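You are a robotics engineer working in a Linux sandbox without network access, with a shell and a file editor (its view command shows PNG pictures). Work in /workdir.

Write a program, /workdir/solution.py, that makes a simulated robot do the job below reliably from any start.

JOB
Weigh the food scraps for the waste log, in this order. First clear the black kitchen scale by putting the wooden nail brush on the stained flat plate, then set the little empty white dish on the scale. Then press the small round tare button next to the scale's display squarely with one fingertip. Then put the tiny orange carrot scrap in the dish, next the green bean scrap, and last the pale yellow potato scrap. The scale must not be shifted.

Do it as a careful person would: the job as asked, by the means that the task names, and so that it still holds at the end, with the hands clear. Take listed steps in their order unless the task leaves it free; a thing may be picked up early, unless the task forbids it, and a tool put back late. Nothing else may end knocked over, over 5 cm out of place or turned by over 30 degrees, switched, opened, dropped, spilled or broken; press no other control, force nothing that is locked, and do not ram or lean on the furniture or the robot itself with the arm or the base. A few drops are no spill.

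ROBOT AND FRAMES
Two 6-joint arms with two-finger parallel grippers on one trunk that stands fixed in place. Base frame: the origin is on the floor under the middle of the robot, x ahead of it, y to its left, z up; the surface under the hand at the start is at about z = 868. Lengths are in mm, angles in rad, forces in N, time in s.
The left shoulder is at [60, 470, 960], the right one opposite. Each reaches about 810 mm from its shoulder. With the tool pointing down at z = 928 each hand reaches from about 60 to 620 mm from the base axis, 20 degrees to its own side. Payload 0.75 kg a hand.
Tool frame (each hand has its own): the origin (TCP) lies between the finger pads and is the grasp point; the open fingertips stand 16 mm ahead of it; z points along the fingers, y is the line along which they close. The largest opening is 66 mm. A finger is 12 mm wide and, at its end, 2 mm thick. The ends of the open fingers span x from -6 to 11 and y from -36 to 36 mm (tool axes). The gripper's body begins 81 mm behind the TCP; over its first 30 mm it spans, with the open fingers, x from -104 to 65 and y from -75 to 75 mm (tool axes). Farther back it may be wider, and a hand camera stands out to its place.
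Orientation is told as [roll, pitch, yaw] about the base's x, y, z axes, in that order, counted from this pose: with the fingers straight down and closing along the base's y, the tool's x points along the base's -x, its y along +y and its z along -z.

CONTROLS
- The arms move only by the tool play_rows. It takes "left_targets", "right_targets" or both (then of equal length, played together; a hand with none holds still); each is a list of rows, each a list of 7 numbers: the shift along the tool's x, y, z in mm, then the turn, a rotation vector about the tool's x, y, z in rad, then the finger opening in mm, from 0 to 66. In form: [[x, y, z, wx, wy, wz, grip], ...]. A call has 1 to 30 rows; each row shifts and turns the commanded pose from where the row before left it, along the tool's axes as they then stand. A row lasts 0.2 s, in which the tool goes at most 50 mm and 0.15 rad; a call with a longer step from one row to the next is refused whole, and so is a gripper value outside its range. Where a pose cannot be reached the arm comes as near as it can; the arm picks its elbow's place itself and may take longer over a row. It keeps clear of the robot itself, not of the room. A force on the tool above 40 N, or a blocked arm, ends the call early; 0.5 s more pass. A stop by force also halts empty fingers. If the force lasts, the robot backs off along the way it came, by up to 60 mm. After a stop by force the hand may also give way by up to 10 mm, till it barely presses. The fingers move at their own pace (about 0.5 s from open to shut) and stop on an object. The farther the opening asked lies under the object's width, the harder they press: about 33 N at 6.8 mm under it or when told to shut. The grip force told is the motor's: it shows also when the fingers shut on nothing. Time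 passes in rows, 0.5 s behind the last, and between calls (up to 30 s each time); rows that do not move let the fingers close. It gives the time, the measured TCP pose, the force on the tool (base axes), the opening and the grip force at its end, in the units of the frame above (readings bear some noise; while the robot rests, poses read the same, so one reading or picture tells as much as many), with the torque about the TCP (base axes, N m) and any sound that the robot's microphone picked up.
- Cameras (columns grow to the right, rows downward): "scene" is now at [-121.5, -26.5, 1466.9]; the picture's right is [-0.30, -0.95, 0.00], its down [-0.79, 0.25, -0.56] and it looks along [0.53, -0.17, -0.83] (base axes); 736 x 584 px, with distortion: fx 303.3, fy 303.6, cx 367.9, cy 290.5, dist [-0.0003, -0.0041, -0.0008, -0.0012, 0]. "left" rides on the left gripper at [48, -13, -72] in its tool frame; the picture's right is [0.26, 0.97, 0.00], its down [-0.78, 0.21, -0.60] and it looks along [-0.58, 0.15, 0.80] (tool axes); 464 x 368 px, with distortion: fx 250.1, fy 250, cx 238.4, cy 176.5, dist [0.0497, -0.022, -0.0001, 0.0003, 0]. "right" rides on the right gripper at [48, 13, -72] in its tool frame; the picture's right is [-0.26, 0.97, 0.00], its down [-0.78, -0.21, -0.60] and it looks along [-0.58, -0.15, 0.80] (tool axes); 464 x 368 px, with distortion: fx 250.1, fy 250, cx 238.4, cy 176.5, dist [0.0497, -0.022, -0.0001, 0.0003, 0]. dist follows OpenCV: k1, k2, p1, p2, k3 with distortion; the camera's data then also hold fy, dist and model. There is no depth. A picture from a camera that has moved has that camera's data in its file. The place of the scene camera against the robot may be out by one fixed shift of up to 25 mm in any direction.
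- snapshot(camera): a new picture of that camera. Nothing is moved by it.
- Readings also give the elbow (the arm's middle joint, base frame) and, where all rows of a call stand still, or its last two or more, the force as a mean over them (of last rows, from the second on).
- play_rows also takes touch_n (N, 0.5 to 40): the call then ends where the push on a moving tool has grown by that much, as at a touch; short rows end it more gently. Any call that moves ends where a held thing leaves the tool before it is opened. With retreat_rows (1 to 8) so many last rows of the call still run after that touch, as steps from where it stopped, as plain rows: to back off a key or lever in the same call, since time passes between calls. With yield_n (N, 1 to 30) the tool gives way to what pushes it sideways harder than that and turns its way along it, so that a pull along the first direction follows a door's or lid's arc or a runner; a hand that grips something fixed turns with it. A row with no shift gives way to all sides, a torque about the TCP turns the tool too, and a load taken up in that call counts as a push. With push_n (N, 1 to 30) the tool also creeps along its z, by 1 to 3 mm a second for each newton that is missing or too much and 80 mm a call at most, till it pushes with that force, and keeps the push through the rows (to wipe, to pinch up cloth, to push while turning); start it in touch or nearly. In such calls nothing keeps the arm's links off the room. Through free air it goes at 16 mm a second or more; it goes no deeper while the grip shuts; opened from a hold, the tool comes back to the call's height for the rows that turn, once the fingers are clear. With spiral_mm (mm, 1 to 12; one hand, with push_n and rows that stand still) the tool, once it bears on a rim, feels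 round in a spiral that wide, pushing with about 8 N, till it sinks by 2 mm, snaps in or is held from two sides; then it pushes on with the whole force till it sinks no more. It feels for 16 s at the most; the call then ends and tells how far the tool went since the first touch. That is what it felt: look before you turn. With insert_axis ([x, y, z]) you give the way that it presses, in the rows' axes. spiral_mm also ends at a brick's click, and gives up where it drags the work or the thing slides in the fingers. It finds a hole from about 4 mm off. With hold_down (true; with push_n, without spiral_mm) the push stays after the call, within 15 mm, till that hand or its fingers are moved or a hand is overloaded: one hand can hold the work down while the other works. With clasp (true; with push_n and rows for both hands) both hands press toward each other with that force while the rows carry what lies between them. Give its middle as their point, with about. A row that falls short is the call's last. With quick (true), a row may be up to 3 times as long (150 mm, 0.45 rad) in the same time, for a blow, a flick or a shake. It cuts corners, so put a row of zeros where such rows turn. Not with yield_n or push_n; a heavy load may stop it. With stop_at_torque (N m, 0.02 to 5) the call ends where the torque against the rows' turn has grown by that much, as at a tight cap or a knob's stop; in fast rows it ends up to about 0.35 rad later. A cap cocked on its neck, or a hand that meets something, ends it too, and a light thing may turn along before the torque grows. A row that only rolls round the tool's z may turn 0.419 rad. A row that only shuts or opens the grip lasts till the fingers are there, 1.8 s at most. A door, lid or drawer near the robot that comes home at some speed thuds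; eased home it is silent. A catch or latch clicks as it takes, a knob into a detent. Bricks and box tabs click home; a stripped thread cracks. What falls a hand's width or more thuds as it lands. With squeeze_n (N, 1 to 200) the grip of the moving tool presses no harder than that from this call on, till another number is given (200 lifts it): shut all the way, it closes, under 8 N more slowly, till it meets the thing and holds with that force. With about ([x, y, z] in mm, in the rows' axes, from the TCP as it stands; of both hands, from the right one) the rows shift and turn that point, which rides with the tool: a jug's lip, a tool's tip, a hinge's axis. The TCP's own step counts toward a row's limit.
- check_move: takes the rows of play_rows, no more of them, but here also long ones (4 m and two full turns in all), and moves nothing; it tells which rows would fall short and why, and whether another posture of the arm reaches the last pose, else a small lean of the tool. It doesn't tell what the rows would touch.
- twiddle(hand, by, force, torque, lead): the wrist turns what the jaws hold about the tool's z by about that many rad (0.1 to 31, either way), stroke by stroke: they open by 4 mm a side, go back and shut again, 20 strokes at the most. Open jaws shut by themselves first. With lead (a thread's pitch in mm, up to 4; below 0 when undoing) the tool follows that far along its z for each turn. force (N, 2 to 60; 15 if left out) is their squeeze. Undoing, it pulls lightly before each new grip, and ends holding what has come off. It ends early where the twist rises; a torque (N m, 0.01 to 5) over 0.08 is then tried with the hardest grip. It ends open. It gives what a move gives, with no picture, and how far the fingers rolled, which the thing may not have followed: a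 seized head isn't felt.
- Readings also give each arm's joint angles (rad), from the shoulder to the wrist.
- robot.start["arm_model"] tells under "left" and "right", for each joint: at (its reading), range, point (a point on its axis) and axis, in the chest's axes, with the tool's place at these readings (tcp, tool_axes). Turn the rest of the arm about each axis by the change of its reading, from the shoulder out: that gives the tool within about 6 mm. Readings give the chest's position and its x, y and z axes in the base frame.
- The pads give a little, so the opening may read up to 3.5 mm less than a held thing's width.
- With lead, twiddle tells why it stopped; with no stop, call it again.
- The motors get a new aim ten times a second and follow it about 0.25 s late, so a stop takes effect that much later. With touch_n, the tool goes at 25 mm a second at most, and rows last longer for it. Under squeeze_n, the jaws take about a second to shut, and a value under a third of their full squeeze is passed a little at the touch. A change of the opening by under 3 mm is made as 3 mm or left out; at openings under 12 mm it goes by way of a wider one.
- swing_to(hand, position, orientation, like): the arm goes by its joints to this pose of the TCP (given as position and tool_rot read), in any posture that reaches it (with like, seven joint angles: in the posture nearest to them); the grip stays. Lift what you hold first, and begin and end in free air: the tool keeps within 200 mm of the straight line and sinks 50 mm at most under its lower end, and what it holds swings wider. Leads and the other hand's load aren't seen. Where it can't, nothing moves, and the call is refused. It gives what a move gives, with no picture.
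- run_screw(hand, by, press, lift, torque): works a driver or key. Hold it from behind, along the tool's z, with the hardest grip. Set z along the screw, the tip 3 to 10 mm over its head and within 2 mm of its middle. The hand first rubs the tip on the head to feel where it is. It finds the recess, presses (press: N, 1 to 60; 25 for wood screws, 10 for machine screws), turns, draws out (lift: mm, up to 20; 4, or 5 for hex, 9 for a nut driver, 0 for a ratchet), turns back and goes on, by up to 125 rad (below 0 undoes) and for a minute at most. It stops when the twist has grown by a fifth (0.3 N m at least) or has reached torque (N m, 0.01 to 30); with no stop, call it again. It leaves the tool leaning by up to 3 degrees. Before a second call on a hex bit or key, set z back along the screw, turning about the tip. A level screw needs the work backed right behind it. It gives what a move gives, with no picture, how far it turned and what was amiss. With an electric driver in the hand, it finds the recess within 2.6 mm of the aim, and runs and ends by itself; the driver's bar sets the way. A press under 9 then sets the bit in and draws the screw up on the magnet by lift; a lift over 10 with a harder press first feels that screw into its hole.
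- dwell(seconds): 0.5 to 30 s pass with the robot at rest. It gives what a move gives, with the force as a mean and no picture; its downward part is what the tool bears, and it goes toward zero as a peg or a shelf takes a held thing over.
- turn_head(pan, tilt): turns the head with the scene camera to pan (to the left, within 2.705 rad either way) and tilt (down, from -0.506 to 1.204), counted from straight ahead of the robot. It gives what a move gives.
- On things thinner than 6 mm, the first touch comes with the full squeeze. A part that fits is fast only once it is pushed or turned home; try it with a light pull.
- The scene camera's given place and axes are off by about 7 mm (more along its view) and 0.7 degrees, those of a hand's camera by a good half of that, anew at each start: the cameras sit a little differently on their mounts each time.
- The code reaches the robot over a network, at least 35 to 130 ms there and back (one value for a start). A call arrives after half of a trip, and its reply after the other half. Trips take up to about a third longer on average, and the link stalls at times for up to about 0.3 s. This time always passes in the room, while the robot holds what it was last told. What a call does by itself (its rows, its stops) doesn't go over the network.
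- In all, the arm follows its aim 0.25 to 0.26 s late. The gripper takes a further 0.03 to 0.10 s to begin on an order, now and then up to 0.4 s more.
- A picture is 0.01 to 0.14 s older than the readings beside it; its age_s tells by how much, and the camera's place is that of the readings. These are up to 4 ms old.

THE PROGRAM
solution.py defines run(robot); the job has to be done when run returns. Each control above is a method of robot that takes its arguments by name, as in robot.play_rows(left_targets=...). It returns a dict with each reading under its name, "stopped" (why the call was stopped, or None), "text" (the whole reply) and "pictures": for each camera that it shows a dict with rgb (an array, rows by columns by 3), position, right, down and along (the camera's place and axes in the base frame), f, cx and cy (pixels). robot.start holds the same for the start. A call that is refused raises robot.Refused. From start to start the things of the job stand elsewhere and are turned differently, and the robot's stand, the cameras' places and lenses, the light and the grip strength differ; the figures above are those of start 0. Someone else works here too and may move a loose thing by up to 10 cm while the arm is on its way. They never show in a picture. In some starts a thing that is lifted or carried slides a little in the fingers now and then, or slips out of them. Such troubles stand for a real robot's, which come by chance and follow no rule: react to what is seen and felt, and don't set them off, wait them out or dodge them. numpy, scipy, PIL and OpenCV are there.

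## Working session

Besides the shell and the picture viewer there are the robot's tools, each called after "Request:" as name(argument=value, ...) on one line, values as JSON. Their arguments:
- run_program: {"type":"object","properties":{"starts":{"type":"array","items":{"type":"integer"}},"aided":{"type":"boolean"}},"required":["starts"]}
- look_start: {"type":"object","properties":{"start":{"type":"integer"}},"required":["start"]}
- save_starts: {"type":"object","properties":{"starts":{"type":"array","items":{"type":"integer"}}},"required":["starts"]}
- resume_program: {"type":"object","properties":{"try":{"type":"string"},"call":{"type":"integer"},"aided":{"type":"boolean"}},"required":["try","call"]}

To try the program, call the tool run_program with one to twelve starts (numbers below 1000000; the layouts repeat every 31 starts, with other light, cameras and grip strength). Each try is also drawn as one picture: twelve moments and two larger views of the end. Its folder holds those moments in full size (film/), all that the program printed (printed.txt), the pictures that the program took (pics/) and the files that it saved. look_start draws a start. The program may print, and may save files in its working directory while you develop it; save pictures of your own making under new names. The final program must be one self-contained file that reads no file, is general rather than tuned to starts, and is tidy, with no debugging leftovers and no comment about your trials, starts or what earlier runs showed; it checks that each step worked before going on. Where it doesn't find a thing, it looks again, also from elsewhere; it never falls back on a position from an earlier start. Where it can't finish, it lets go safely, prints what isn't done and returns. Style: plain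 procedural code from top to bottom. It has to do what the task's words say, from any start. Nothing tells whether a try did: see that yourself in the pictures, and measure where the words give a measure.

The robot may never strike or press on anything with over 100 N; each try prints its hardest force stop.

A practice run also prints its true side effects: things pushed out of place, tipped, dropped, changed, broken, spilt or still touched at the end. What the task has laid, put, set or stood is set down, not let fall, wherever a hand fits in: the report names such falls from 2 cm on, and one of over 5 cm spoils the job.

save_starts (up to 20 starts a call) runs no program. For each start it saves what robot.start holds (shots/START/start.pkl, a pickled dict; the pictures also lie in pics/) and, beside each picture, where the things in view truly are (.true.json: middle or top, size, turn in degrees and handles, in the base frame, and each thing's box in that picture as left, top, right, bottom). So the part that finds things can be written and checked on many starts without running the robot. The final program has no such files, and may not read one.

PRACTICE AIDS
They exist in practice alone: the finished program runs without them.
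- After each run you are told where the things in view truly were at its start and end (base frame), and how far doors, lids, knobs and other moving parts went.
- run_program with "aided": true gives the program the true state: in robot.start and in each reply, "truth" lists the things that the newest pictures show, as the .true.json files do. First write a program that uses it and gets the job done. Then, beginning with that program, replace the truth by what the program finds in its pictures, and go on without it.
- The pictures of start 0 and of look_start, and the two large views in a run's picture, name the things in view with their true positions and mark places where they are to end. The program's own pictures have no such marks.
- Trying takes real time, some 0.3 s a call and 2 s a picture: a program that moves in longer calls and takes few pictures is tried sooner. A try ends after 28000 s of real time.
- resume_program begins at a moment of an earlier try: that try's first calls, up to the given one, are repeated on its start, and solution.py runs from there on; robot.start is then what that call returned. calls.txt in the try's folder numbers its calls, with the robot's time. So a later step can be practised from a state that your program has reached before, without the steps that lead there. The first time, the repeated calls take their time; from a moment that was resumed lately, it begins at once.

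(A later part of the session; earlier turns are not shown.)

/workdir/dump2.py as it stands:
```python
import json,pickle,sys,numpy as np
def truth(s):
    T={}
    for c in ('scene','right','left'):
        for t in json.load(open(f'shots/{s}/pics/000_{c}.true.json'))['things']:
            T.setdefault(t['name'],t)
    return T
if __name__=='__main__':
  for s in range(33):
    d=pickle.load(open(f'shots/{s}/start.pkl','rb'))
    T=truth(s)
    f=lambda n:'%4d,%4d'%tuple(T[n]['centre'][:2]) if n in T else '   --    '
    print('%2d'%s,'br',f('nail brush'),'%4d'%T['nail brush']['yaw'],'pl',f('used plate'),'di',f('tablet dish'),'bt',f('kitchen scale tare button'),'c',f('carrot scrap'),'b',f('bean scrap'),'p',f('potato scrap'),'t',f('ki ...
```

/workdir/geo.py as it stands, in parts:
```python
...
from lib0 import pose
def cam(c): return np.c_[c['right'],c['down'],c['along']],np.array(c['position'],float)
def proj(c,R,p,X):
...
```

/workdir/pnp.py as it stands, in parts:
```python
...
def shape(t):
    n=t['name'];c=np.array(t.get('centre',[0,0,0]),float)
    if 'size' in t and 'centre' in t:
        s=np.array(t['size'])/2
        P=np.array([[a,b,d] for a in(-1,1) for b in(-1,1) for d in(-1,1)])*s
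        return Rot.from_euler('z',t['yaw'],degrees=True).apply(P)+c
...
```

View /workdir/v/a.png

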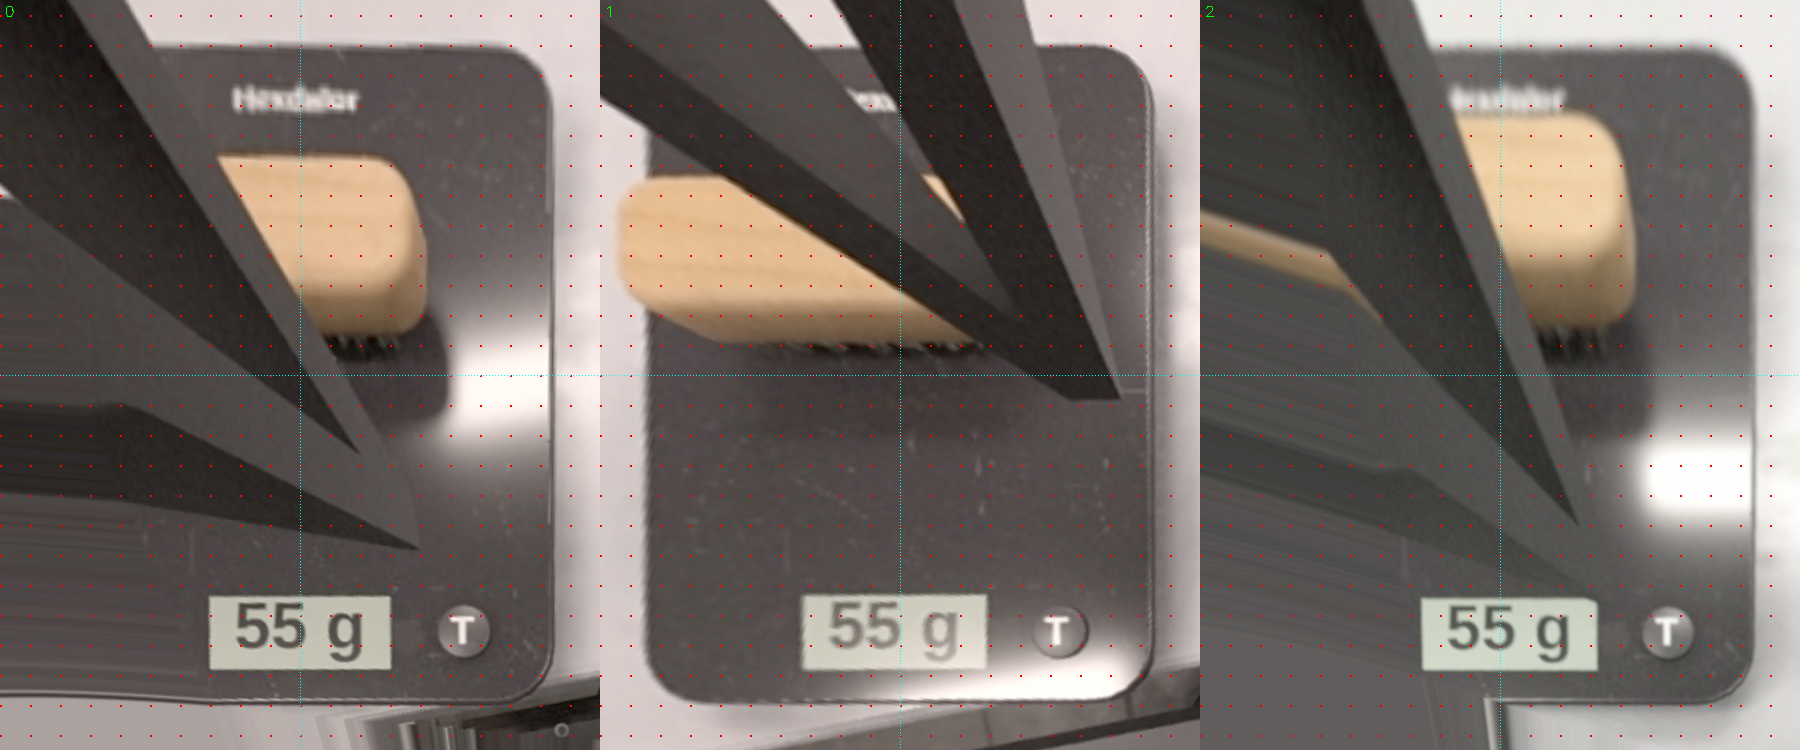

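View /workdir/v/b.png

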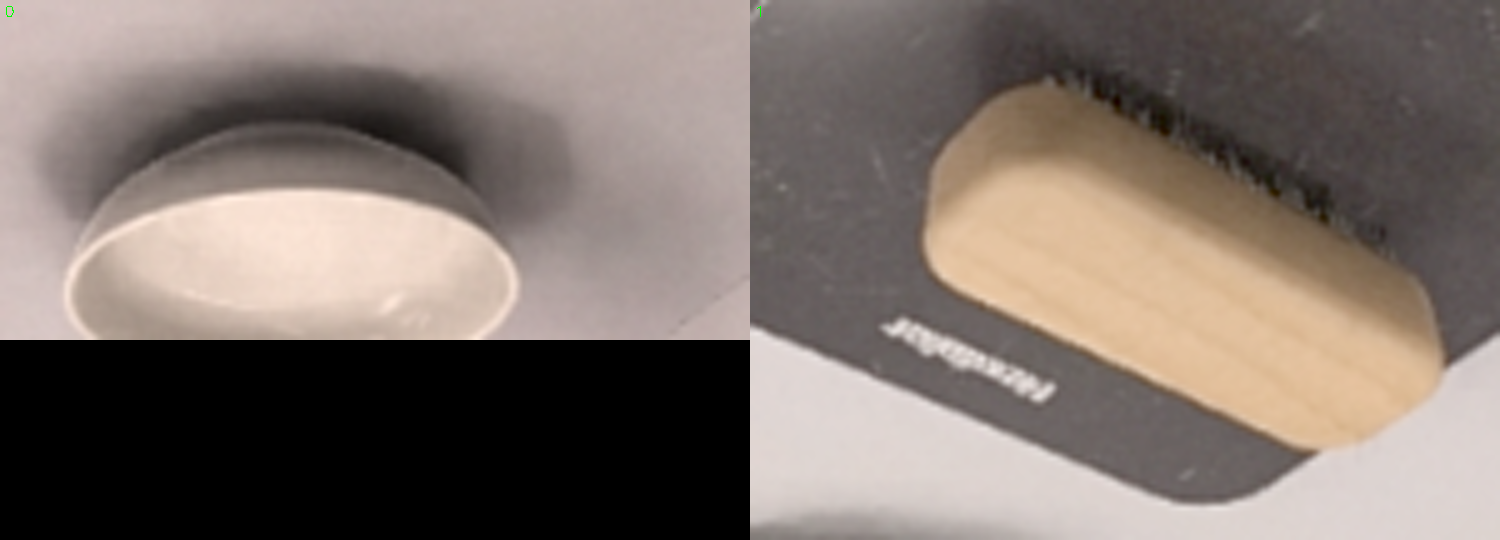

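```bash
mkdir -p /workdir/src; cd /workdir; cat > src/a_head.py <<'E'
"""Weigh the food scraps: brush to the plate, dish on the scale, tare, then carrot, bean and potato.

The scene camera gives a map of the counter. Each hand camera is calibrated against its own fingers,
finds the arm's true lean and offset from the outlines of the scale and the dish, and guides every
grasp and the key press. Heights are confirmed by touch. Lengths are in mm, angles in rad.
"""
from types import SimpleNamespace

import cv2
import numpy as np
from scipy.optimize import least_squares
from scipy.spatial.transform import Rotation

# The things of the job. Places on the scale count from its middle, x away from its display.
COUNTER_Z = 868.0
WORK_MIDDLE, WORK_SPAN = np.array([450.0, -20.0]), np.array([290.0, 600.0])
SCALE_LENGTH, SCALE_WIDTH, SCALE_TOP = 220.0, 170.0, COUNTER_Z + 18
PAN_PLACE = np.array([18.0, 0.0])
DISPLAY_PLACE, DISPLAY_SIZE = np.array([-86.0, 0.0]), np.array([24.0, 60.0])
BUTTON_PLACE, BUTTON_RADIUS, BUTTON_TOP = np.array([-86.0, -55.0]), 8.5, SCALE_TOP + 3
DISH_RADIUS, DISH_HEIGHT, DISH_FLOOR = 65.0, 29.0, 8.0
PLATE_RADIUS, PLATE_HEIGHT, PLATE_FLOOR = 100.0, 19.0, 9.0
BRUSH_LENGTH, BRUSH_WIDTH, BRUSH_HEIGHT, BRUSH_WOOD = 95.0, 36.0, 34.0, 18.0
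TIMER_RADIUS, TIMER_HEIGHT = 33.0, 58.0
SCRAP_MIDDLE = 3.0
SCRAP_HUES = {"carrot": (5, 34), "bean": (62, 130), "potato": (34, 62)}

# The hand, in tool axes: the middle of the fingertips' edge, and the open jaws.
TIP = np.array([3.5, 0.0, 16.0])
OPEN = 66.0
DOWN = np.diag([-1.0, 1.0, -1.0])
UP = np.array([0.0, 0.0, 1.0])


class Trouble(Exception):
    """A step cannot be finished."""


# ---------------------------------------------------------------- geometry

def turn(vector):
    return Rotation.from_rotvec(vector).as_matrix()


def turn_vector(matrix):
    return Rotation.from_matrix(matrix).as_rotvec()


def heading(angle):
    return np.array([np.cos(angle), np.sin(angle)])


def bearing(vector):
    return np.arctan2(vector[1], vector[0])


def wrap(angle, period=2 * np.pi):
    return (angle + period / 2) % period - period / 2


def spin(points, angle):
    """Points of the plane, turned about the origin."""
    return np.asarray(points) @ np.array([heading(angle), heading(angle + np.pi / 2)])


def at_height(points, z):
    points = np.asarray(points, float)[..., :2]
    return np.concatenate([points, np.full(points.shape[:-1] + (1,), z)], axis=-1)


def distance(a, b):
    """Distance as seen from above."""
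    return np.linalg.norm(np.asarray(a)[..., :2] - np.asarray(b)[..., :2], axis=-1)


def circle_outline(radius, count=90):
    normals = heading(np.linspace(0, 2 * np.pi, count, endpoint=False)).T
    return radius * normals, normals


def box_outline(length, width, corner, spacing):
    """Points and outward normals of a rectangle with round corners."""
    points, normals = [], []
    for side, (depth, span) in enumerate([(length, width), (width, length)] * 2):
        half = span / 2 - corner
        along = np.linspace(-half, half, int(2 * half / spacing) + 1)
        arc = heading(np.linspace(0, np.pi / 2, 7)[1:-1]).T
        edge = np.vstack([np.c_[np.full(len(along), depth / 2), along],
                          [depth / 2 - corner, half] + corner * arc])
        points.append(spin(edge, side * np.pi / 2))
        normals.append(spin(np.vstack([np.tile([1.0, 0.0], (len(along), 1)), arc]), side * np.pi / 2))
    return np.vstack(points), np.vstack(normals)


def make_shape(outline, height, outside):
    """An outline at a height over its foot; outside is +1 if it is brighter around it, else -1."""
    return SimpleNamespace(points=outline[0], normals=outline[1], height=height, outside=outside)


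SCALE = make_shape(box_outline(SCALE_LENGTH, SCALE_WIDTH, 20, 6), SCALE_TOP - COUNTER_Z, 1)
DISH = make_shape(circle_outline(DISH_RADIUS), DISH_HEIGHT, -1)
PLATE = make_shape(circle_outline(PLATE_RADIUS), PLATE_HEIGHT, -1)


E
cat > src/b_vision.py <<'E'
# ---------------------------------------------------------------- pictures

def camera_pose(picture):
    axes = np.c_[picture["right"], picture["down"], picture["along"]]
    return np.array(picture["position"], float), Rotation.from_matrix(axes).as_matrix()


def make_view(picture, position, axes, pivot=None):
    """A picture with its camera's pose; a correction of its lean turns it about the pivot."""
    rgb = picture["rgb"].astype(np.float32)
    free = np.zeros(rgb.shape[:2], np.float32)
    free[3:-3, 3:-3] = 1
    return SimpleNamespace(
        rgb=rgb, gray=cv2.GaussianBlur(rgb.mean(axis=2), (0, 0), 0.7), free=free,
        position=position, axes=axes, pivot=position if pivot is None else pivot,
        focal=np.array([picture["f"], picture.get("fy", picture["f"])], float),
        centre=np.array([picture["cx"], picture["cy"]], float),
        dist=np.array(picture.get("dist", np.zeros(5)), float))


def corrected(view, lean, shift):
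    """The same view with its camera turned about the pivot and shifted."""
    rotation = turn(lean)
    return SimpleNamespace(**{**vars(view), "axes": rotation @ view.axes, "pivot": view.pivot + shift,
                              "position": view.pivot + rotation @ (view.position - view.pivot) + shift})


def project(view, points):
    local = (np.asarray(points, float) - view.position) @ view.axes
    flat = local[..., :2] / np.maximum(local[..., 2:], 1e-3)
    x, y = np.clip(flat[..., 0], -1.3, 1.3), np.clip(flat[..., 1], -1.1, 1.1)
    k1, k2, p1, p2, k3 = view.dist
    r2 = x * x + y * y
    bent = flat * (1 + r2 * (k1 + r2 * (k2 + r2 * k3)))[..., None] + np.stack(
        [2 * p1 * x * y + p2 * (r2 + 2 * x * x), p1 * (r2 + 2 * y * y) + 2 * p2 * x * y], axis=-1)
    return np.clip(view.centre + view.focal * bent, -5000, 5000)


def sight_lines(view, pixels):
    flat = (np.asarray(pixels, float) - view.centre) / view.focal
    flat = cv2.undistortPoints(flat.reshape(-1, 1, 2), np.eye(3), view.dist).reshape(flat.shape)
    return at_height(flat, 1.0) @ view.axes.T


def on_plane(view, pixels, z):
    """Where the pixels' lines of sight meet a level plane."""
    lines = sight_lines(view, pixels)
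    return view.position[:2] + lines[..., :2] * (z - view.position[2]) / np.minimum(lines[..., 2:], -0.05)


def sample(image, pixels, border=cv2.BORDER_REPLICATE):
    pixels = np.asarray(pixels, np.float32)
    grid = pixels.reshape(-1, 1, 2) if pixels.ndim < 3 else pixels
    values = cv2.remap(image, grid, None, cv2.INTER_LINEAR, borderMode=border)
    return values.reshape(pixels.shape[:-1] + image.shape[2:])


def in_sight(view, pixels):
    return sample(view.free, pixels, cv2.BORDER_CONSTANT) > 0.99


def plane_grid(middle, span, step, yaw=0.0):
    xs, ys = (np.arange(-int(half / step), int(half / step) + 1) * step for half in span)
    return np.asarray(middle)[:2] + spin(np.stack(np.meshgrid(xs, ys, indexing="ij"), axis=-1), yaw)


def find_edges(view, points, tangents, reach, sign):
    """Seeks the strongest step in brightness across each point of a line in space.

    Returns the steps' pixels, the line's normals in the picture, and which steps are distinct.
    """
    pixels = project(view, points)
    along = project(view, points + 0.1 * tangents) - pixels
    along /= np.linalg.norm(along, axis=1, keepdims=True) + 1e-9
    normals = np.c_[-along[:, 1], along[:, 0]]
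    offsets = np.arange(-reach - 1, reach + 1.1, 0.5)
    profile = sample(view.gray, pixels[:, None] + offsets[:, None] * normals[:, None])
    steps = sign * (profile[:, 4:] - profile[:, :-4])
    best = np.clip(steps.argmax(axis=1), 1, steps.shape[1] - 2)
    before, peak, after = (steps[np.arange(len(best)), best + k] for k in (-1, 0, 1))
    fine = np.clip((before - after) / np.minimum(before - 2 * peak + after, -1e-6), -1, 1)
    found = pixels + normals * (offsets[best + 2] + 0.25 * fine)[:, None]
    distinct = (peak > 3) & (peak >= np.maximum(before, after))
    return found, normals, distinct & in_sight(view, pixels) & in_sight(view, found)


# ---------------------------------------------------------------- the fingers in a hand's picture

def finger_edges(opening):
    """Points and tangents of the straight edges that outline the two fingertips, in tool axes."""
    points, tangents = [], []
    corners = np.array([[14.7, 15.3, -15], [8.3, 2.25, 16], [8.3, 0, 16], [-1.4, 0, 16], [-17.7, 4.5, -30]])
    for side in (-1, 1):
        finger = (corners + [0, opening / 2, 0]) * [1, side, 1]
        for first, count in ((0, 14), (2, 8), (3, 14)):
            edge = finger[first + 1] - finger[first]
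            points.append(finger[first] + np.linspace(0.12, 0.88, count)[:, None] * edge)
            tangents.append(np.tile(side * edge / np.linalg.norm(edge), (count, 1)))
    return np.vstack(points), np.vstack(tangents)


def fit_mount(view, opening):
    """Corrects a hand camera's pose in tool axes till the fingers fit; also tells how well they do."""
    points, tangents = finger_edges(opening)
    pixels = project(view, points)
    normals = find_edges(view, points, tangents, 2, 1)[1]
    shifts = plane_grid([0, 0], [40, 40], 1).reshape(-1, 1, 2)
    contrast = (sample(view.gray, pixels + shifts + 4 * normals)
                - sample(view.gray, pixels + shifts - 4 * normals))
    shift = shifts[np.clip(contrast, -40, 40).sum(axis=1).argmax(), 0]
    depth = (TIP - view.position) @ view.axes[:, 2]
    guess = np.r_[0, 0, 0, -view.axes[:, :2] @ (shift * depth / view.focal)]
    for reach in (10, 7, 5, 3, 2):
        found, normals, ok = find_edges(corrected(view, guess[:3], guess[3:]), points, tangents, reach, 1)

        def misses(v):
            return ((project(corrected(view, v[:3], v[3:]), points) - found) * normals).sum(axis=1)

        guess = least_squares(lambda v: np.r_[misses(v)[ok], v[:3] / 0.02, v[3:] / 15], guess, loss="cauchy",
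                              f_scale=max(0.6, reach / 4), x_scale=[0.01] * 3 + [1] * 3, max_nfev=20).x
    fitting = ok & (np.abs(misses(guess)) < 0.6)
    return corrected(view, guess[:3], guess[3:]), fitting.reshape(2, -1).mean(axis=1).min()


def hide_fingers(view, mount, opening):
    """Marks the part of a hand's picture that the fingers cover."""
    blade = [[8.3, 0, 16], [-1.4, 0, 16], [8.3, 2.3, 16], [-26, 7, -55], [20, 26, -42], [20, 5, -55], [-5, 35, -55]]
    knuckle = [[19, 3, -27], [27, 4, -36], [19, 21, -27], [27, 25, -36], [27, 28, -50], [20, 5, -55]]
    camera = SimpleNamespace(**{**vars(view), "position": mount[0], "axes": mount[1]})
    covered = np.zeros(view.free.shape, np.uint8)
    for side in (-1, 1):
        for part in (blade, knuckle):
            pixels = project(camera, (np.array(part) + [0, opening / 2, 0]) * [1, side, 1])
            cv2.fillConvexPoly(covered, cv2.convexHull(np.round(pixels).astype(np.int32)), 1)
    view.free[cv2.dilate(covered, np.ones((7, 7), np.uint8)) > 0] = 0


# ---------------------------------------------------------------- outlines: scale, dish and plate

def outline_candidates(view, shape, foot, middle, span, yaws, count):
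    """The likeliest places and yaws of an outline, from the edge directions in a view from above."""
    step = 2.0
    size = int(np.linalg.norm(shape.points, axis=1).max() / step) + 5
    grid = plane_grid(middle, np.broadcast_to(span, 2) + size * step, step)
    pixels = project(view, at_height(grid, foot + shape.height))
    top = cv2.GaussianBlur(sample(view.gray, pixels), (0, 0), 0.7)
    gx, gy = np.gradient(top)
    weight = cv2.erode(in_sight(view, pixels).astype(np.float32), np.ones((3, 3))) / (gx * gx + gy * gy + 6)
    field = np.dstack([(gx * gx - gy * gy) * weight, 2 * gx * gy * weight]).astype(np.float32)
    scores = []
    for yaw in yaws:
        cells = np.round(spin(shape.points, yaw) / step).astype(int) + size
        kernel = np.zeros((2 * size + 1, 2 * size + 1, 2), np.float32)
        kernel[cells[:, 0], cells[:, 1]] = heading(2 * (bearing(shape.normals.T) + yaw)).T
        scores.append(cv2.matchTemplate(field, cv2.GaussianBlur(kernel, (0, 0), 1.2), cv2.TM_CCORR))
    best, which = np.max(scores, axis=0), np.argmax(scores, axis=0)
    candidates = []
    for _ in range(count):
        i, j = np.unravel_index(best.argmax(), best.shape)
        candidates.append((grid[i + size, j + size], yaws[which[i, j]]))
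        best[max(i - 4, 0):i + 5, max(j - 4, 0):j + 5] = -np.inf
    return candidates


def fit_outline(view, shape, foot, place, yaw, lean_doubt, height_doubt, reaches):
    """Fits an outline's place and yaw together with the camera's lean and height."""
    count = len(shape.points)
    guess = np.zeros(6)

    def posed(v):
        return (corrected(view, [v[3], v[4], 0], v[5] * UP),
                at_height(place + v[:2] + spin(shape.points, yaw + v[2]), foot + shape.height))

    def misses(v):
        return ((project(*posed(v)) - found) * normals).sum(axis=1)

    for reach in reaches:
        tangents = at_height(spin(shape.normals, yaw + guess[2] + np.pi / 2), 0)
        found, normals, ok = find_edges(*posed(guess), tangents, reach, shape.outside)
        soft = max(0.5, reach / 4)

        def cost(v):
            off = misses(v)[ok] / soft
            return np.r_[np.sign(off) * np.sqrt(np.log1p(off * off)), v / doubts]

        doubts = np.array([30, 30, 0.2, lean_doubt, lean_doubt, height_doubt])
        guess = least_squares(cost, guess, x_scale=doubts, max_nfev=15).x
    seen = in_sight(view, project(*posed(guess))).sum()
    fitting = (ok & (np.abs(misses(guess)) < 0.8)).sum()
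    return SimpleNamespace(place=place + guess[:2], yaw=yaw + guess[2], foot=foot,
                           lean=np.array([guess[3], guess[4], 0]), rise=guess[5], view=posed(guess)[0],
                           share=fitting / count, quality=fitting / max(seen, 1))


def find_outline(view, shape, foot, middle, span, yaws=(0.0,), lean_doubt=0.003, height_doubt=2.0):
    """The best fit of an outline within span of the middle, or None."""
    reaches = (8, 6, 4, 3, 2) if lean_doubt > 0.005 else (3, 2, 2)
    fits = [fit_outline(view, shape, foot, place, yaw, lean_doubt, height_doubt, reaches)
            for place, yaw in outline_candidates(view, shape, foot, middle, span, yaws, 4)]
    best = max(fits, key=lambda fit: fit.share * fit.quality)
    return best if best.share > 0.3 and best.quality > 0.55 else None


# ---------------------------------------------------------------- colours: brush, timer and scraps

def true_colours(view):
    """The picture without its colour cast, taking the counter and the crockery as grey."""
    rgb = cv2.GaussianBlur(view.rgb, (0, 0), 0.6)
    high, low = rgb.max(axis=2), rgb.min(axis=2)
    grey = (high > 70) & (high < 250) & (high - low < 0.27 * high) & (view.free > 0)
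    if grey.sum() < 300:
        return rgb
    cast = np.median(rgb[grey] / rgb[grey].mean(axis=1, keepdims=True), axis=0)
    balanced = rgb / cast.astype(np.float32)
    glare = np.clip((low - 200) / 40, 0, 1)[..., None] * np.clip((high - 240) / 12, 0, 1)[..., None]
    return balanced + glare * (balanced.mean(axis=2, keepdims=True) - balanced)


def coloured_patches(view, hues, least_saturation):
    """Connected patches of a range of hues (in degrees), each as a mask with its window."""
    hue, saturation, value = cv2.split(cv2.cvtColor(true_colours(view), cv2.COLOR_RGB2HSV))
    mask = (((hue - hues[0]) % 360 < hues[1] - hues[0]) & (saturation > least_saturation)
            & (saturation * value > 16))
    count, labels, stats, _ = cv2.connectedComponentsWithStats(mask.astype(np.uint8))
    return [labels == k for k in range(1, count) if stats[k, cv2.CC_STAT_AREA] >= 60]


def patch_border(patch):
    contours = cv2.findContours(patch.astype(np.uint8), cv2.RETR_EXTERNAL, cv2.CHAIN_APPROX_NONE)[0]
    return max(contours, key=len)[:, 0].astype(float)


def find_timer(view):
    """The place of the red timer that stands among the scraps, or None."""
    for patch in coloured_patches(view, (-20, 12), 0.5):
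        border = on_plane(view, patch_border(patch), COUNTER_Z + TIMER_HEIGHT - 8)
        place, radius = cv2.minEnclosingCircle(border.astype(np.float32))
        if 24 < radius < 45 and (np.abs(place - WORK_MIDDLE) < WORK_SPAN).all():
            return np.array(place)
    return None


def find_brush(view, foot_at, middle, span):
    """Fits the brush's wooden back to the wood-coloured patches; foot_at gives what it would lie on."""
    outline = box_outline(BRUSH_LENGTH, BRUSH_WIDTH, 11, 40)[0]
    clear = SimpleNamespace(free=cv2.erode(view.free, np.ones((3, 3))))
    fits = []
    for patch in coloured_patches(view, (16, 50), 0.27):
        border = patch_border(patch)
        foot = foot_at(on_plane(view, border.mean(axis=0), SCALE_TOP + BRUSH_HEIGHT))
        top = foot + BRUSH_HEIGHT
        place, sides, angle = cv2.minAreaRect(on_plane(view, border, top - BRUSH_WOOD / 2).astype(np.float32))
        border = border[in_sight(clear, border)]
        if (np.abs(np.array(place) - middle) > span).any() or not 55 < max(sides) < 140 or len(border) < 30:
            continue
        pixel = np.linalg.norm(at_height(place, top) - view.position) / view.focal[0]

        def misses(v):
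            block = [at_height(v[:2] + spin(outline * scale, v[2]), z) for scale, z in
                     (([0.95, 0.86], top), (1, top - 4), (1, top - BRUSH_WOOD))]
            corners = project(view, np.vstack(block))
            hull = corners[cv2.convexHull(corners.astype(np.float32), returnPoints=False)[:, 0]]
            edges = np.roll(hull, -1, axis=0) - hull
            normals = np.c_[edges[:, 1], -edges[:, 0]] / (np.linalg.norm(edges, axis=1, keepdims=True) + 1e-9)
            return (border @ normals.T - (hull * normals).sum(axis=1)).max(axis=1) * pixel

        yaw = np.radians(angle) + (np.pi / 2 if sides[1] > sides[0] else 0)
        fit = least_squares(misses, [*place, yaw], loss="soft_l1", x_scale=[1, 1, 0.03], max_nfev=30)
        miss = np.mean(np.abs(fit.fun))
        if miss < 3.5:
            fits.append(SimpleNamespace(place=fit.x[:2], yaw=fit.x[2], foot=foot, miss=miss))
    return min(fits, key=lambda fit: fit.miss, default=None)


def find_scraps(view, foot_at, middle, span):
    """All small oval spots of colour within span of the middle, each with the kind its hue suggests."""
    rgb = true_colours(view)
    tint = np.maximum(rgb[..., 0], rgb[..., 1]) - rgb[..., 2]
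    tint = tint / (rgb.max(axis=2) + 25)
    count, labels, stats, centres = cv2.connectedComponentsWithStats((tint > 0.13).astype(np.uint8))
    scraps = []
    for label in range(1, count):
        if not 4 <= stats[label, cv2.CC_STAT_AREA] < 6000:
            continue
        foot = foot_at(on_plane(view, centres[label], COUNTER_Z + SCRAP_MIDDLE))
        z = foot + SCRAP_MIDDLE
        if (np.abs(on_plane(view, centres[label], z) - middle) > span).any():
            continue
        rows, columns = np.nonzero(labels == label)
        strength = np.percentile(tint[rows, columns], 85)
        core = tint[rows, columns] > 0.55 * strength
        pixels = np.c_[columns, rows][core].astype(float)
        if strength < 0.18 or len(pixels) < 4:
            continue
        spots = on_plane(view, pixels, z)
        spread, axes = np.linalg.eigh(np.cov(spots.T))
        width, length = 4 * np.sqrt(np.maximum(spread, 0))
        colour = np.average(rgb[rows, columns], axis=0, weights=tint[rows, columns] ** 2)
        hue, _, value = cv2.cvtColor(colour.astype(np.float32)[None, None], cv2.COLOR_RGB2HSV)[0, 0]
        kinds = [kind for kind, (low, high) in SCRAP_HUES.items() if low <= hue < high]
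        if kinds and 9 < length < 29 and 5 < width < 19 and value > 40:
            scraps.append(SimpleNamespace(kind=kinds[0], place=spots.mean(axis=0), yaw=bearing(axes[:, 1]),
                                          foot=foot, strength=strength, hue=hue, size=(length, width),
                                          pixel=pixels.mean(axis=0), whole=in_sight(view, pixels).all()))
    return sorted(scraps, key=lambda scrap: -scrap.strength)


E
cat > t_scene.py <<'E'
import sys,pickle,time
exec(open('src/a_head.py').read()+open('src/b_vision.py').read())
from dump2 import truth
np.set_printoptions(precision=0,suppress=True,linewidth=200)
for s in range(40):
    d=pickle.load(open(f'shots/{s}/start.pkl','rb'));T=truth(s);c=d['pictures']['scene']
    v=make_view(c,*camera_pose(c));t0=time.time()
    sc=find_outline(v,SCALE,COUNTER_Z,WORK_MIDDLE,WORK_SPAN,np.radians(np.arange(-60,61,3)),height_doubt=20)
    if sc is None: print(s,'no scale');continue
    off=np.array(T['kitchen scale']['centre'][:2])-sc.place
    v=corrected(sc.view,[0,0,0],np.r_[off,0]);sc.place+=off
    o='%2d sc %.2f %.2f off %s rise %3.0f dyaw %4.1f'%(s,sc.share,sc.quality,off,sc.rise,np.degrees(sc.yaw)-90-T['kitchen scale']['yaw'])
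    e=lambda n,p:str(p-T[n]['centre'][:2]) if n in T else '?'
    for n,sh in(('tablet dish',DISH),('used plate',PLATE)):
        f=find_outline(v,sh,COUNTER_Z,WORK_MIDDLE,WORK_SPAN)
        o+=' |%s '%n[-5:]+('None' if f is None else '%.2f %s'%(f.quality,e(n,f.place)))
    foot=lambda p: SCALE_TOP if (np.abs(spin(p-sc.place,-sc.yaw))<[110,85]).all() else COUNTER_Z
    b=find_brush(v,foot,WORK_MIDDLE,WORK_SPAN)
    o+=' |br '+('None' if b is None else '%.1f %s %.0f'%(b.miss,e('nail brush',b.place),np.degrees(wrap(b.yaw-np.radians(T['nail brush']['yaw']),np.pi))))
    t=find_timer(v);o+=' |t '+('None' if t is None else e('kitchen timer',t))
    for k in find_scraps(v,foot,WORK_MIDDLE,WORK_SPAN):
        n=k.kind+' scrap';ok=n in T and distance(k.place,T[n]['centre'])<15
        o+=' %s%s%.0f/%.2f'%(k.kind[0],'' if ok else '!!'+str(k.place),k.hue,k.strength)
    print(o)
print(time.time()-t0)
E
python3 t_scene.py
```

```text
 0 sc 0.90 0.90 off [13.  0.] rise  -4 dyaw -0.2 | dish 0.94 [-1. -4.] |plate 1.00 [-1. -5.] |br 0.9 [ 4. -2.] -1 |t [-0.  1.] c24/0.45 b80/0.27 p43/0.26
 1 sc 0.94 0.94 off [-16.  -4.] rise  -0 dyaw  0.3 | dish 0.79 [ 1. -0.] |plate 0.71 [3. 2.] |br 0.8 [6. 2.] 1 |t [ 7. -0.] c21/0.41 p42/0.29 b84/0.27
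 2 sc 0.85 0.85 off [-14.  -9.] rise  -2 dyaw  0.0 | dish 0.88 [-4. -3.] |plate 0.69 [2. 2.] |br 0.9 [5. 1.] -0 |t [ 7. -1.] c24/0.53 b80/0.34 p43/0.31
 3 sc 0.87 0.87 off [-2.  8.] rise  -2 dyaw  0.1 | dish 0.82 [-0. -0.] |plate 0.77 [3. 3.] |br 0.6 [4. 2.] 0 |t [ 5. -1.] c25/0.57 b77/0.39 p45/0.35
 4 sc 0.96 0.96 off [ -4. -19.] rise   5 dyaw  0.1 | dish 0.70 [-1. -3.] |plate 1.00 [4. 1.] |br 1.0 [5. 2.] -1 |t [4. 0.] c23/0.47 p42/0.29 b81/0.26
 5 sc 0.92 0.92 off [ 5. -4.] rise  -2 dyaw  0.4 | dish 0.77 [-3. -3.] |plate 0.83 [ 2. -0.] |br 0.7 [5. 2.] 0 |t [ 5. -1.] c23/0.48 b80/0.31 p44/0.31
 6 sc 0.76 0.76 off [-14.   4.] rise  -2 dyaw  1.3 | dish 0.73 [-7. -2.] |plate 0.76 [2. 5.] |br 0.8 [4. 4.] 1 |t [ 8. -1.] c21/0.44 p41/0.28 b83/0.23
 7 sc 0.84 0.84 off [ -6. -11.] rise  -1 dyaw  0.1 | dish 0.83 [-1. -3.] |plate 1.00 [ 3. -1.] |br 0.6 [ 5. -1.] 1 |t [ 4. -1.] c24/0.45 b83/0.27 p43/0.25
 8 sc 0.94 0.94 off [32. 12.] rise  -1 dyaw -0.7 | dish 0.77 [ 0. -3.] |plate 0.93 [ 4. -0.] |br 0.9 [5. 2.] -1 |t [ 4. -0.] c22/0.55 b82/0.34 p43/0.32
 9 sc 0.98 0.98 off [23. -7.] rise  -8 dyaw  0.7 | dish 0.78 [-3. -2.] |plate 0.73 [2. 1.] |br 0.8 [5. 2.] 0 |t [ 6. -0.] c24/0.46 p43/0.32 b78/0.20
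10 sc 0.90 0.90 off [ -3. -18.] rise  -2 dyaw -0.3 | dish 0.71 [ 1. -4.] |plate 0.91 [ 3. -4.] |br 1.1 [6. 1.] -1 |t [0. 2.] c23/0.44 b80/0.30
11 sc 0.68 0.68 off [-7. 10.] rise   8 dyaw  0.3 | dish 0.82 [-6. -2.] |plate 0.77 [-2.  4.] |br 2.1 [2. 0.] 1 |t [ 6. -1.] c21/0.45 p42/0.25 b83/0.24
12 sc 0.81 0.81 off [20. 11.] rise  -1 dyaw -0.4 | dish 0.86 [ 1. -1.] |plate 0.81 [ 3. -1.] |br 0.6 [5. 2.] -0 |t [ 3. -1.] c22/0.49 p43/0.33 b79/0.29 c!![717. -83.]33/0.24
13 sc 0.92 0.92 off [ 24. -14.] rise -15 dyaw  0.3 | dish 0.77 [-4. -1.] |plate 0.70 [2. 3.] |br 0.9 [4. 3.] -1 |t [ 7. -1.] c24/0.51 b79/0.36 p44/0.32
14 sc 0.96 0.96 off [ -7. -14.] rise   9 dyaw -0.1 | dish 0.71 [-1. -2.] |plate 0.92 [2. 0.] |br 0.8 [5. 3.] -0 |t [4. 0.] c23/0.51 b80/0.28
15 sc 0.98 0.98 off [ 12. -19.] rise -12 dyaw  0.1 | dish 0.78 [ 1. -3.] |plate 0.77 [ 2. -0.] |br 0.6 [6. 2.] -0 |t [4. 1.] c24/0.53 b79/0.34 p43/0.29
16 sc 0.93 0.93 off [ 8. -6.] rise  -8 dyaw  0.5 | dish 0.82 [-5. -3.] |plate 0.74 [5. 3.] |br 0.6 [5. 2.] 0 |t [ 7. -0.] c22/0.51 p42/0.32 b81/0.31 c!![ 658. -310.]32/0.19
17 sc 0.94 0.94 off [11. 21.] rise  -6 dyaw -0.1 | dish 0.89 [-4. -3.] |plate 0.89 [ 4. -1.] |br 1.3 [4. 1.] 1 |t [ 4. -1.] c23/0.52 b81/0.37 p43/0.31
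18 sc 0.81 0.81 off [-14.  -8.] rise  -3 dyaw  0.1 | dish 0.69 [-6. -5.] |plate 0.72 [ 2. -1.] |br 0.9 [5. 1.] -1 |t [ 1. -1.] c22/0.41 b78/0.32 p43/0.27
19 sc 0.92 0.92 off [  4. -13.] rise   6 dyaw -0.4 | dish 0.82 [ 1. -2.] |plate 0.80 [ 0. -2.] |br 1.0 [5. 1.] 0 |t [3. 0.] c23/0.58 b81/0.38 p43/0.34 p!![ 677. -111.]34/0.18
20 sc 0.90 0.90 off [ 5. 12.] rise  -9 dyaw  0.9 | dish 0.79 [-5. -3.] |plate 0.73 [-1.  4.] |br 0.6 [5. 2.] 0 |t [ 7. -0.] c24/0.49 b80/0.34 p43/0.29
21 sc 0.93 0.93 off [ 22. -16.] rise  -2 dyaw -0.1 | dish 0.72 [-1. -2.] |plate 0.69 [5. 1.] |br 0.8 [4. 1.] -0 |t [ 3. -0.] c23/0.57 b79/0.32 p42/0.31
22 sc 0.87 0.87 off [-8.  9.] rise -10 dyaw  0.9 | dish 0.63 [-1. -2.] |plate 0.79 [ 1. -0.] |br 0.7 [5. 1.] 0 |t [3. 0.] c23/0.53 b80/0.34 p43/0.31
23 sc 0.75 0.75 off [  4. -21.] rise  -3 dyaw -0.4 | dish 0.87 [ 2. -5.] |plate 1.00 [ 1. -3.] |br 1.1 [ 4. -1.] -0 |t [0. 2.] c!![ 371. -308.]23/0.42 b80/0.27 p44/0.25
24 sc 0.95 0.95 off [-14.   9.] rise  -2 dyaw  0.3 | dish 0.84 [-3. -2.] |plate 0.94 [6. 2.] |br 0.6 [5. 1.] 1 |t [ 7. -1.] c24/0.53 b80/0.33
25 sc 0.79 0.79 off [2. 6.] rise -10 dyaw -0.2 | dish 0.64 [-1. -5.] |plate 0.70 [1. 1.] |br 1.1 [7. 0.] -1 |t [6. 3.] c22/0.37 b85/0.26 p41/0.24
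26 sc 0.83 0.83 off [-15.  17.] rise  17 dyaw  0.0 | dish 0.90 [-7. -5.] |plate 1.00 [2. 1.] |br 1.2 [5. 2.] 0 |t [ 4. -1.] c22/0.46 p44/0.29 b79/0.29
27 sc 0.73 0.73 off [-6.  8.] rise  -3 dyaw -0.2 | dish 0.88 [ 2. -5.] |plate 0.89 [ 4. -4.] |br 1.5 [4. 0.] -1 |t [0. 0.] c23/0.48 b81/0.29 p42/0.29
28 sc 0.82 0.82 off [-21.   6.] rise  -3 dyaw -0.0 | dish 0.84 [-4. -1.] |plate 0.84 [1. 1.] |br 0.6 [4. 2.] 0 |t [ 3. -0.] c23/0.51 b80/0.36 p44/0.36 p!![ 665. -342.]36/0.22 p!![ 720. -350.]36/0.20
29 sc 0.74 0.74 off [  1. -16.] rise  -6 dyaw  0.3 | dish None |plate 0.84 [1. 3.] |br 0.7 [7. 1.] 0 |t [7. 4.] c22/0.38 b83/0.23 p42/0.21
30 sc 0.81 0.81 off [ 7. -3.] rise   5 dyaw  0.1 | dish 0.78 [-1. -3.] |plate 0.76 [-1.  1.] |br 2.0 [4. 0.] 1 |t [3. 1.] c21/0.48 p41/0.28 b84/0.26
31 sc 0.78 0.78 off [20.  8.] rise -15 dyaw  0.2 | dish 0.80 [-3. -3.] |plate 1.00 [-4. -1.] |br 1.3 [ 2. -1.] 1 |t [ 4. -1.] c23/0.48 p44/0.28 b79/0.27
32 sc 0.88 0.88 off [9. 5.] rise -12 dyaw  0.7 | dish 0.72 [-1. -1.] |plate None |br 1.2 [5. 2.] 1 |t [9. 2.] c21/0.31 b83/0.24
33 sc 0.88 0.88 off [  6. -10.] rise  -2 dyaw  0.1 | dish 0.83 [-3. -5.] |plate 0.68 [ 1. -0.] |br 0.7 [6. 1.] -1 |t [3. 2.] c21/0.38 p44/0.25 b!![ 294. -291.]83/0.23
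34 sc 0.84 0.84 off [-9. -4.] rise  -5 dyaw  0.8 | dish 0.81 [-4. -3.] |plate 0.86 [1. 2.] |br 0.6 [5. 1.] 1 |t [3. 0.] c23/0.51 b82/0.33 p43/0.32
35 sc 0.96 0.96 off [-10.   6.] rise   5 dyaw  0.9 | dish 0.81 [-6. -2.] |plate 0.73 [3. 4.] |br 0.9 [4. 1.] 0 |t [ 6. -1.] c24/0.56 b79/0.36 p44/0.35
36 sc 0.98 0.98 off [13. -3.] rise   3 dyaw -0.4 | dish 0.74 [-0. -5.] |plate 0.71 [ 4. -4.] |br 1.1 [3. 1.] -1 |t [-0.  0.] c25/0.58 b79/0.39 p44/0.34 c!![ 717. -342.]34/0.23 p!![ 675. -190.]36/0.21 c!![ 660. -395.]34/0.19
37 sc 0.78 0.78 off [ 8. 18.] rise  -6 dyaw  0.5 | dish 0.82 [-3. -2.] |plate 0.77 [2. 2.] |br 1.2 [4. 4.] -1 |t [ 6. -1.] c21/0.41 p42/0.26 b81/0.20
38 sc 0.87 0.87 off [-12. -10.] rise  -4 dyaw  0.4 | dish 0.86 [-0. -2.] |plate 1.00 [1. 2.] |br 0.7 [ 5. -1.] 2 |t [ 6. -2.] c24/0.51 b79/0.32 p43/0.27
39 sc 0.87 0.87 off [-4. 18.] rise   0 dyaw -0.5 | dish None |plate None |br 0.7 [5. 2.] -2 |t [2. 2.] c21/0.46 b79/0.31 p44/0.27
1.5624184608459473
```

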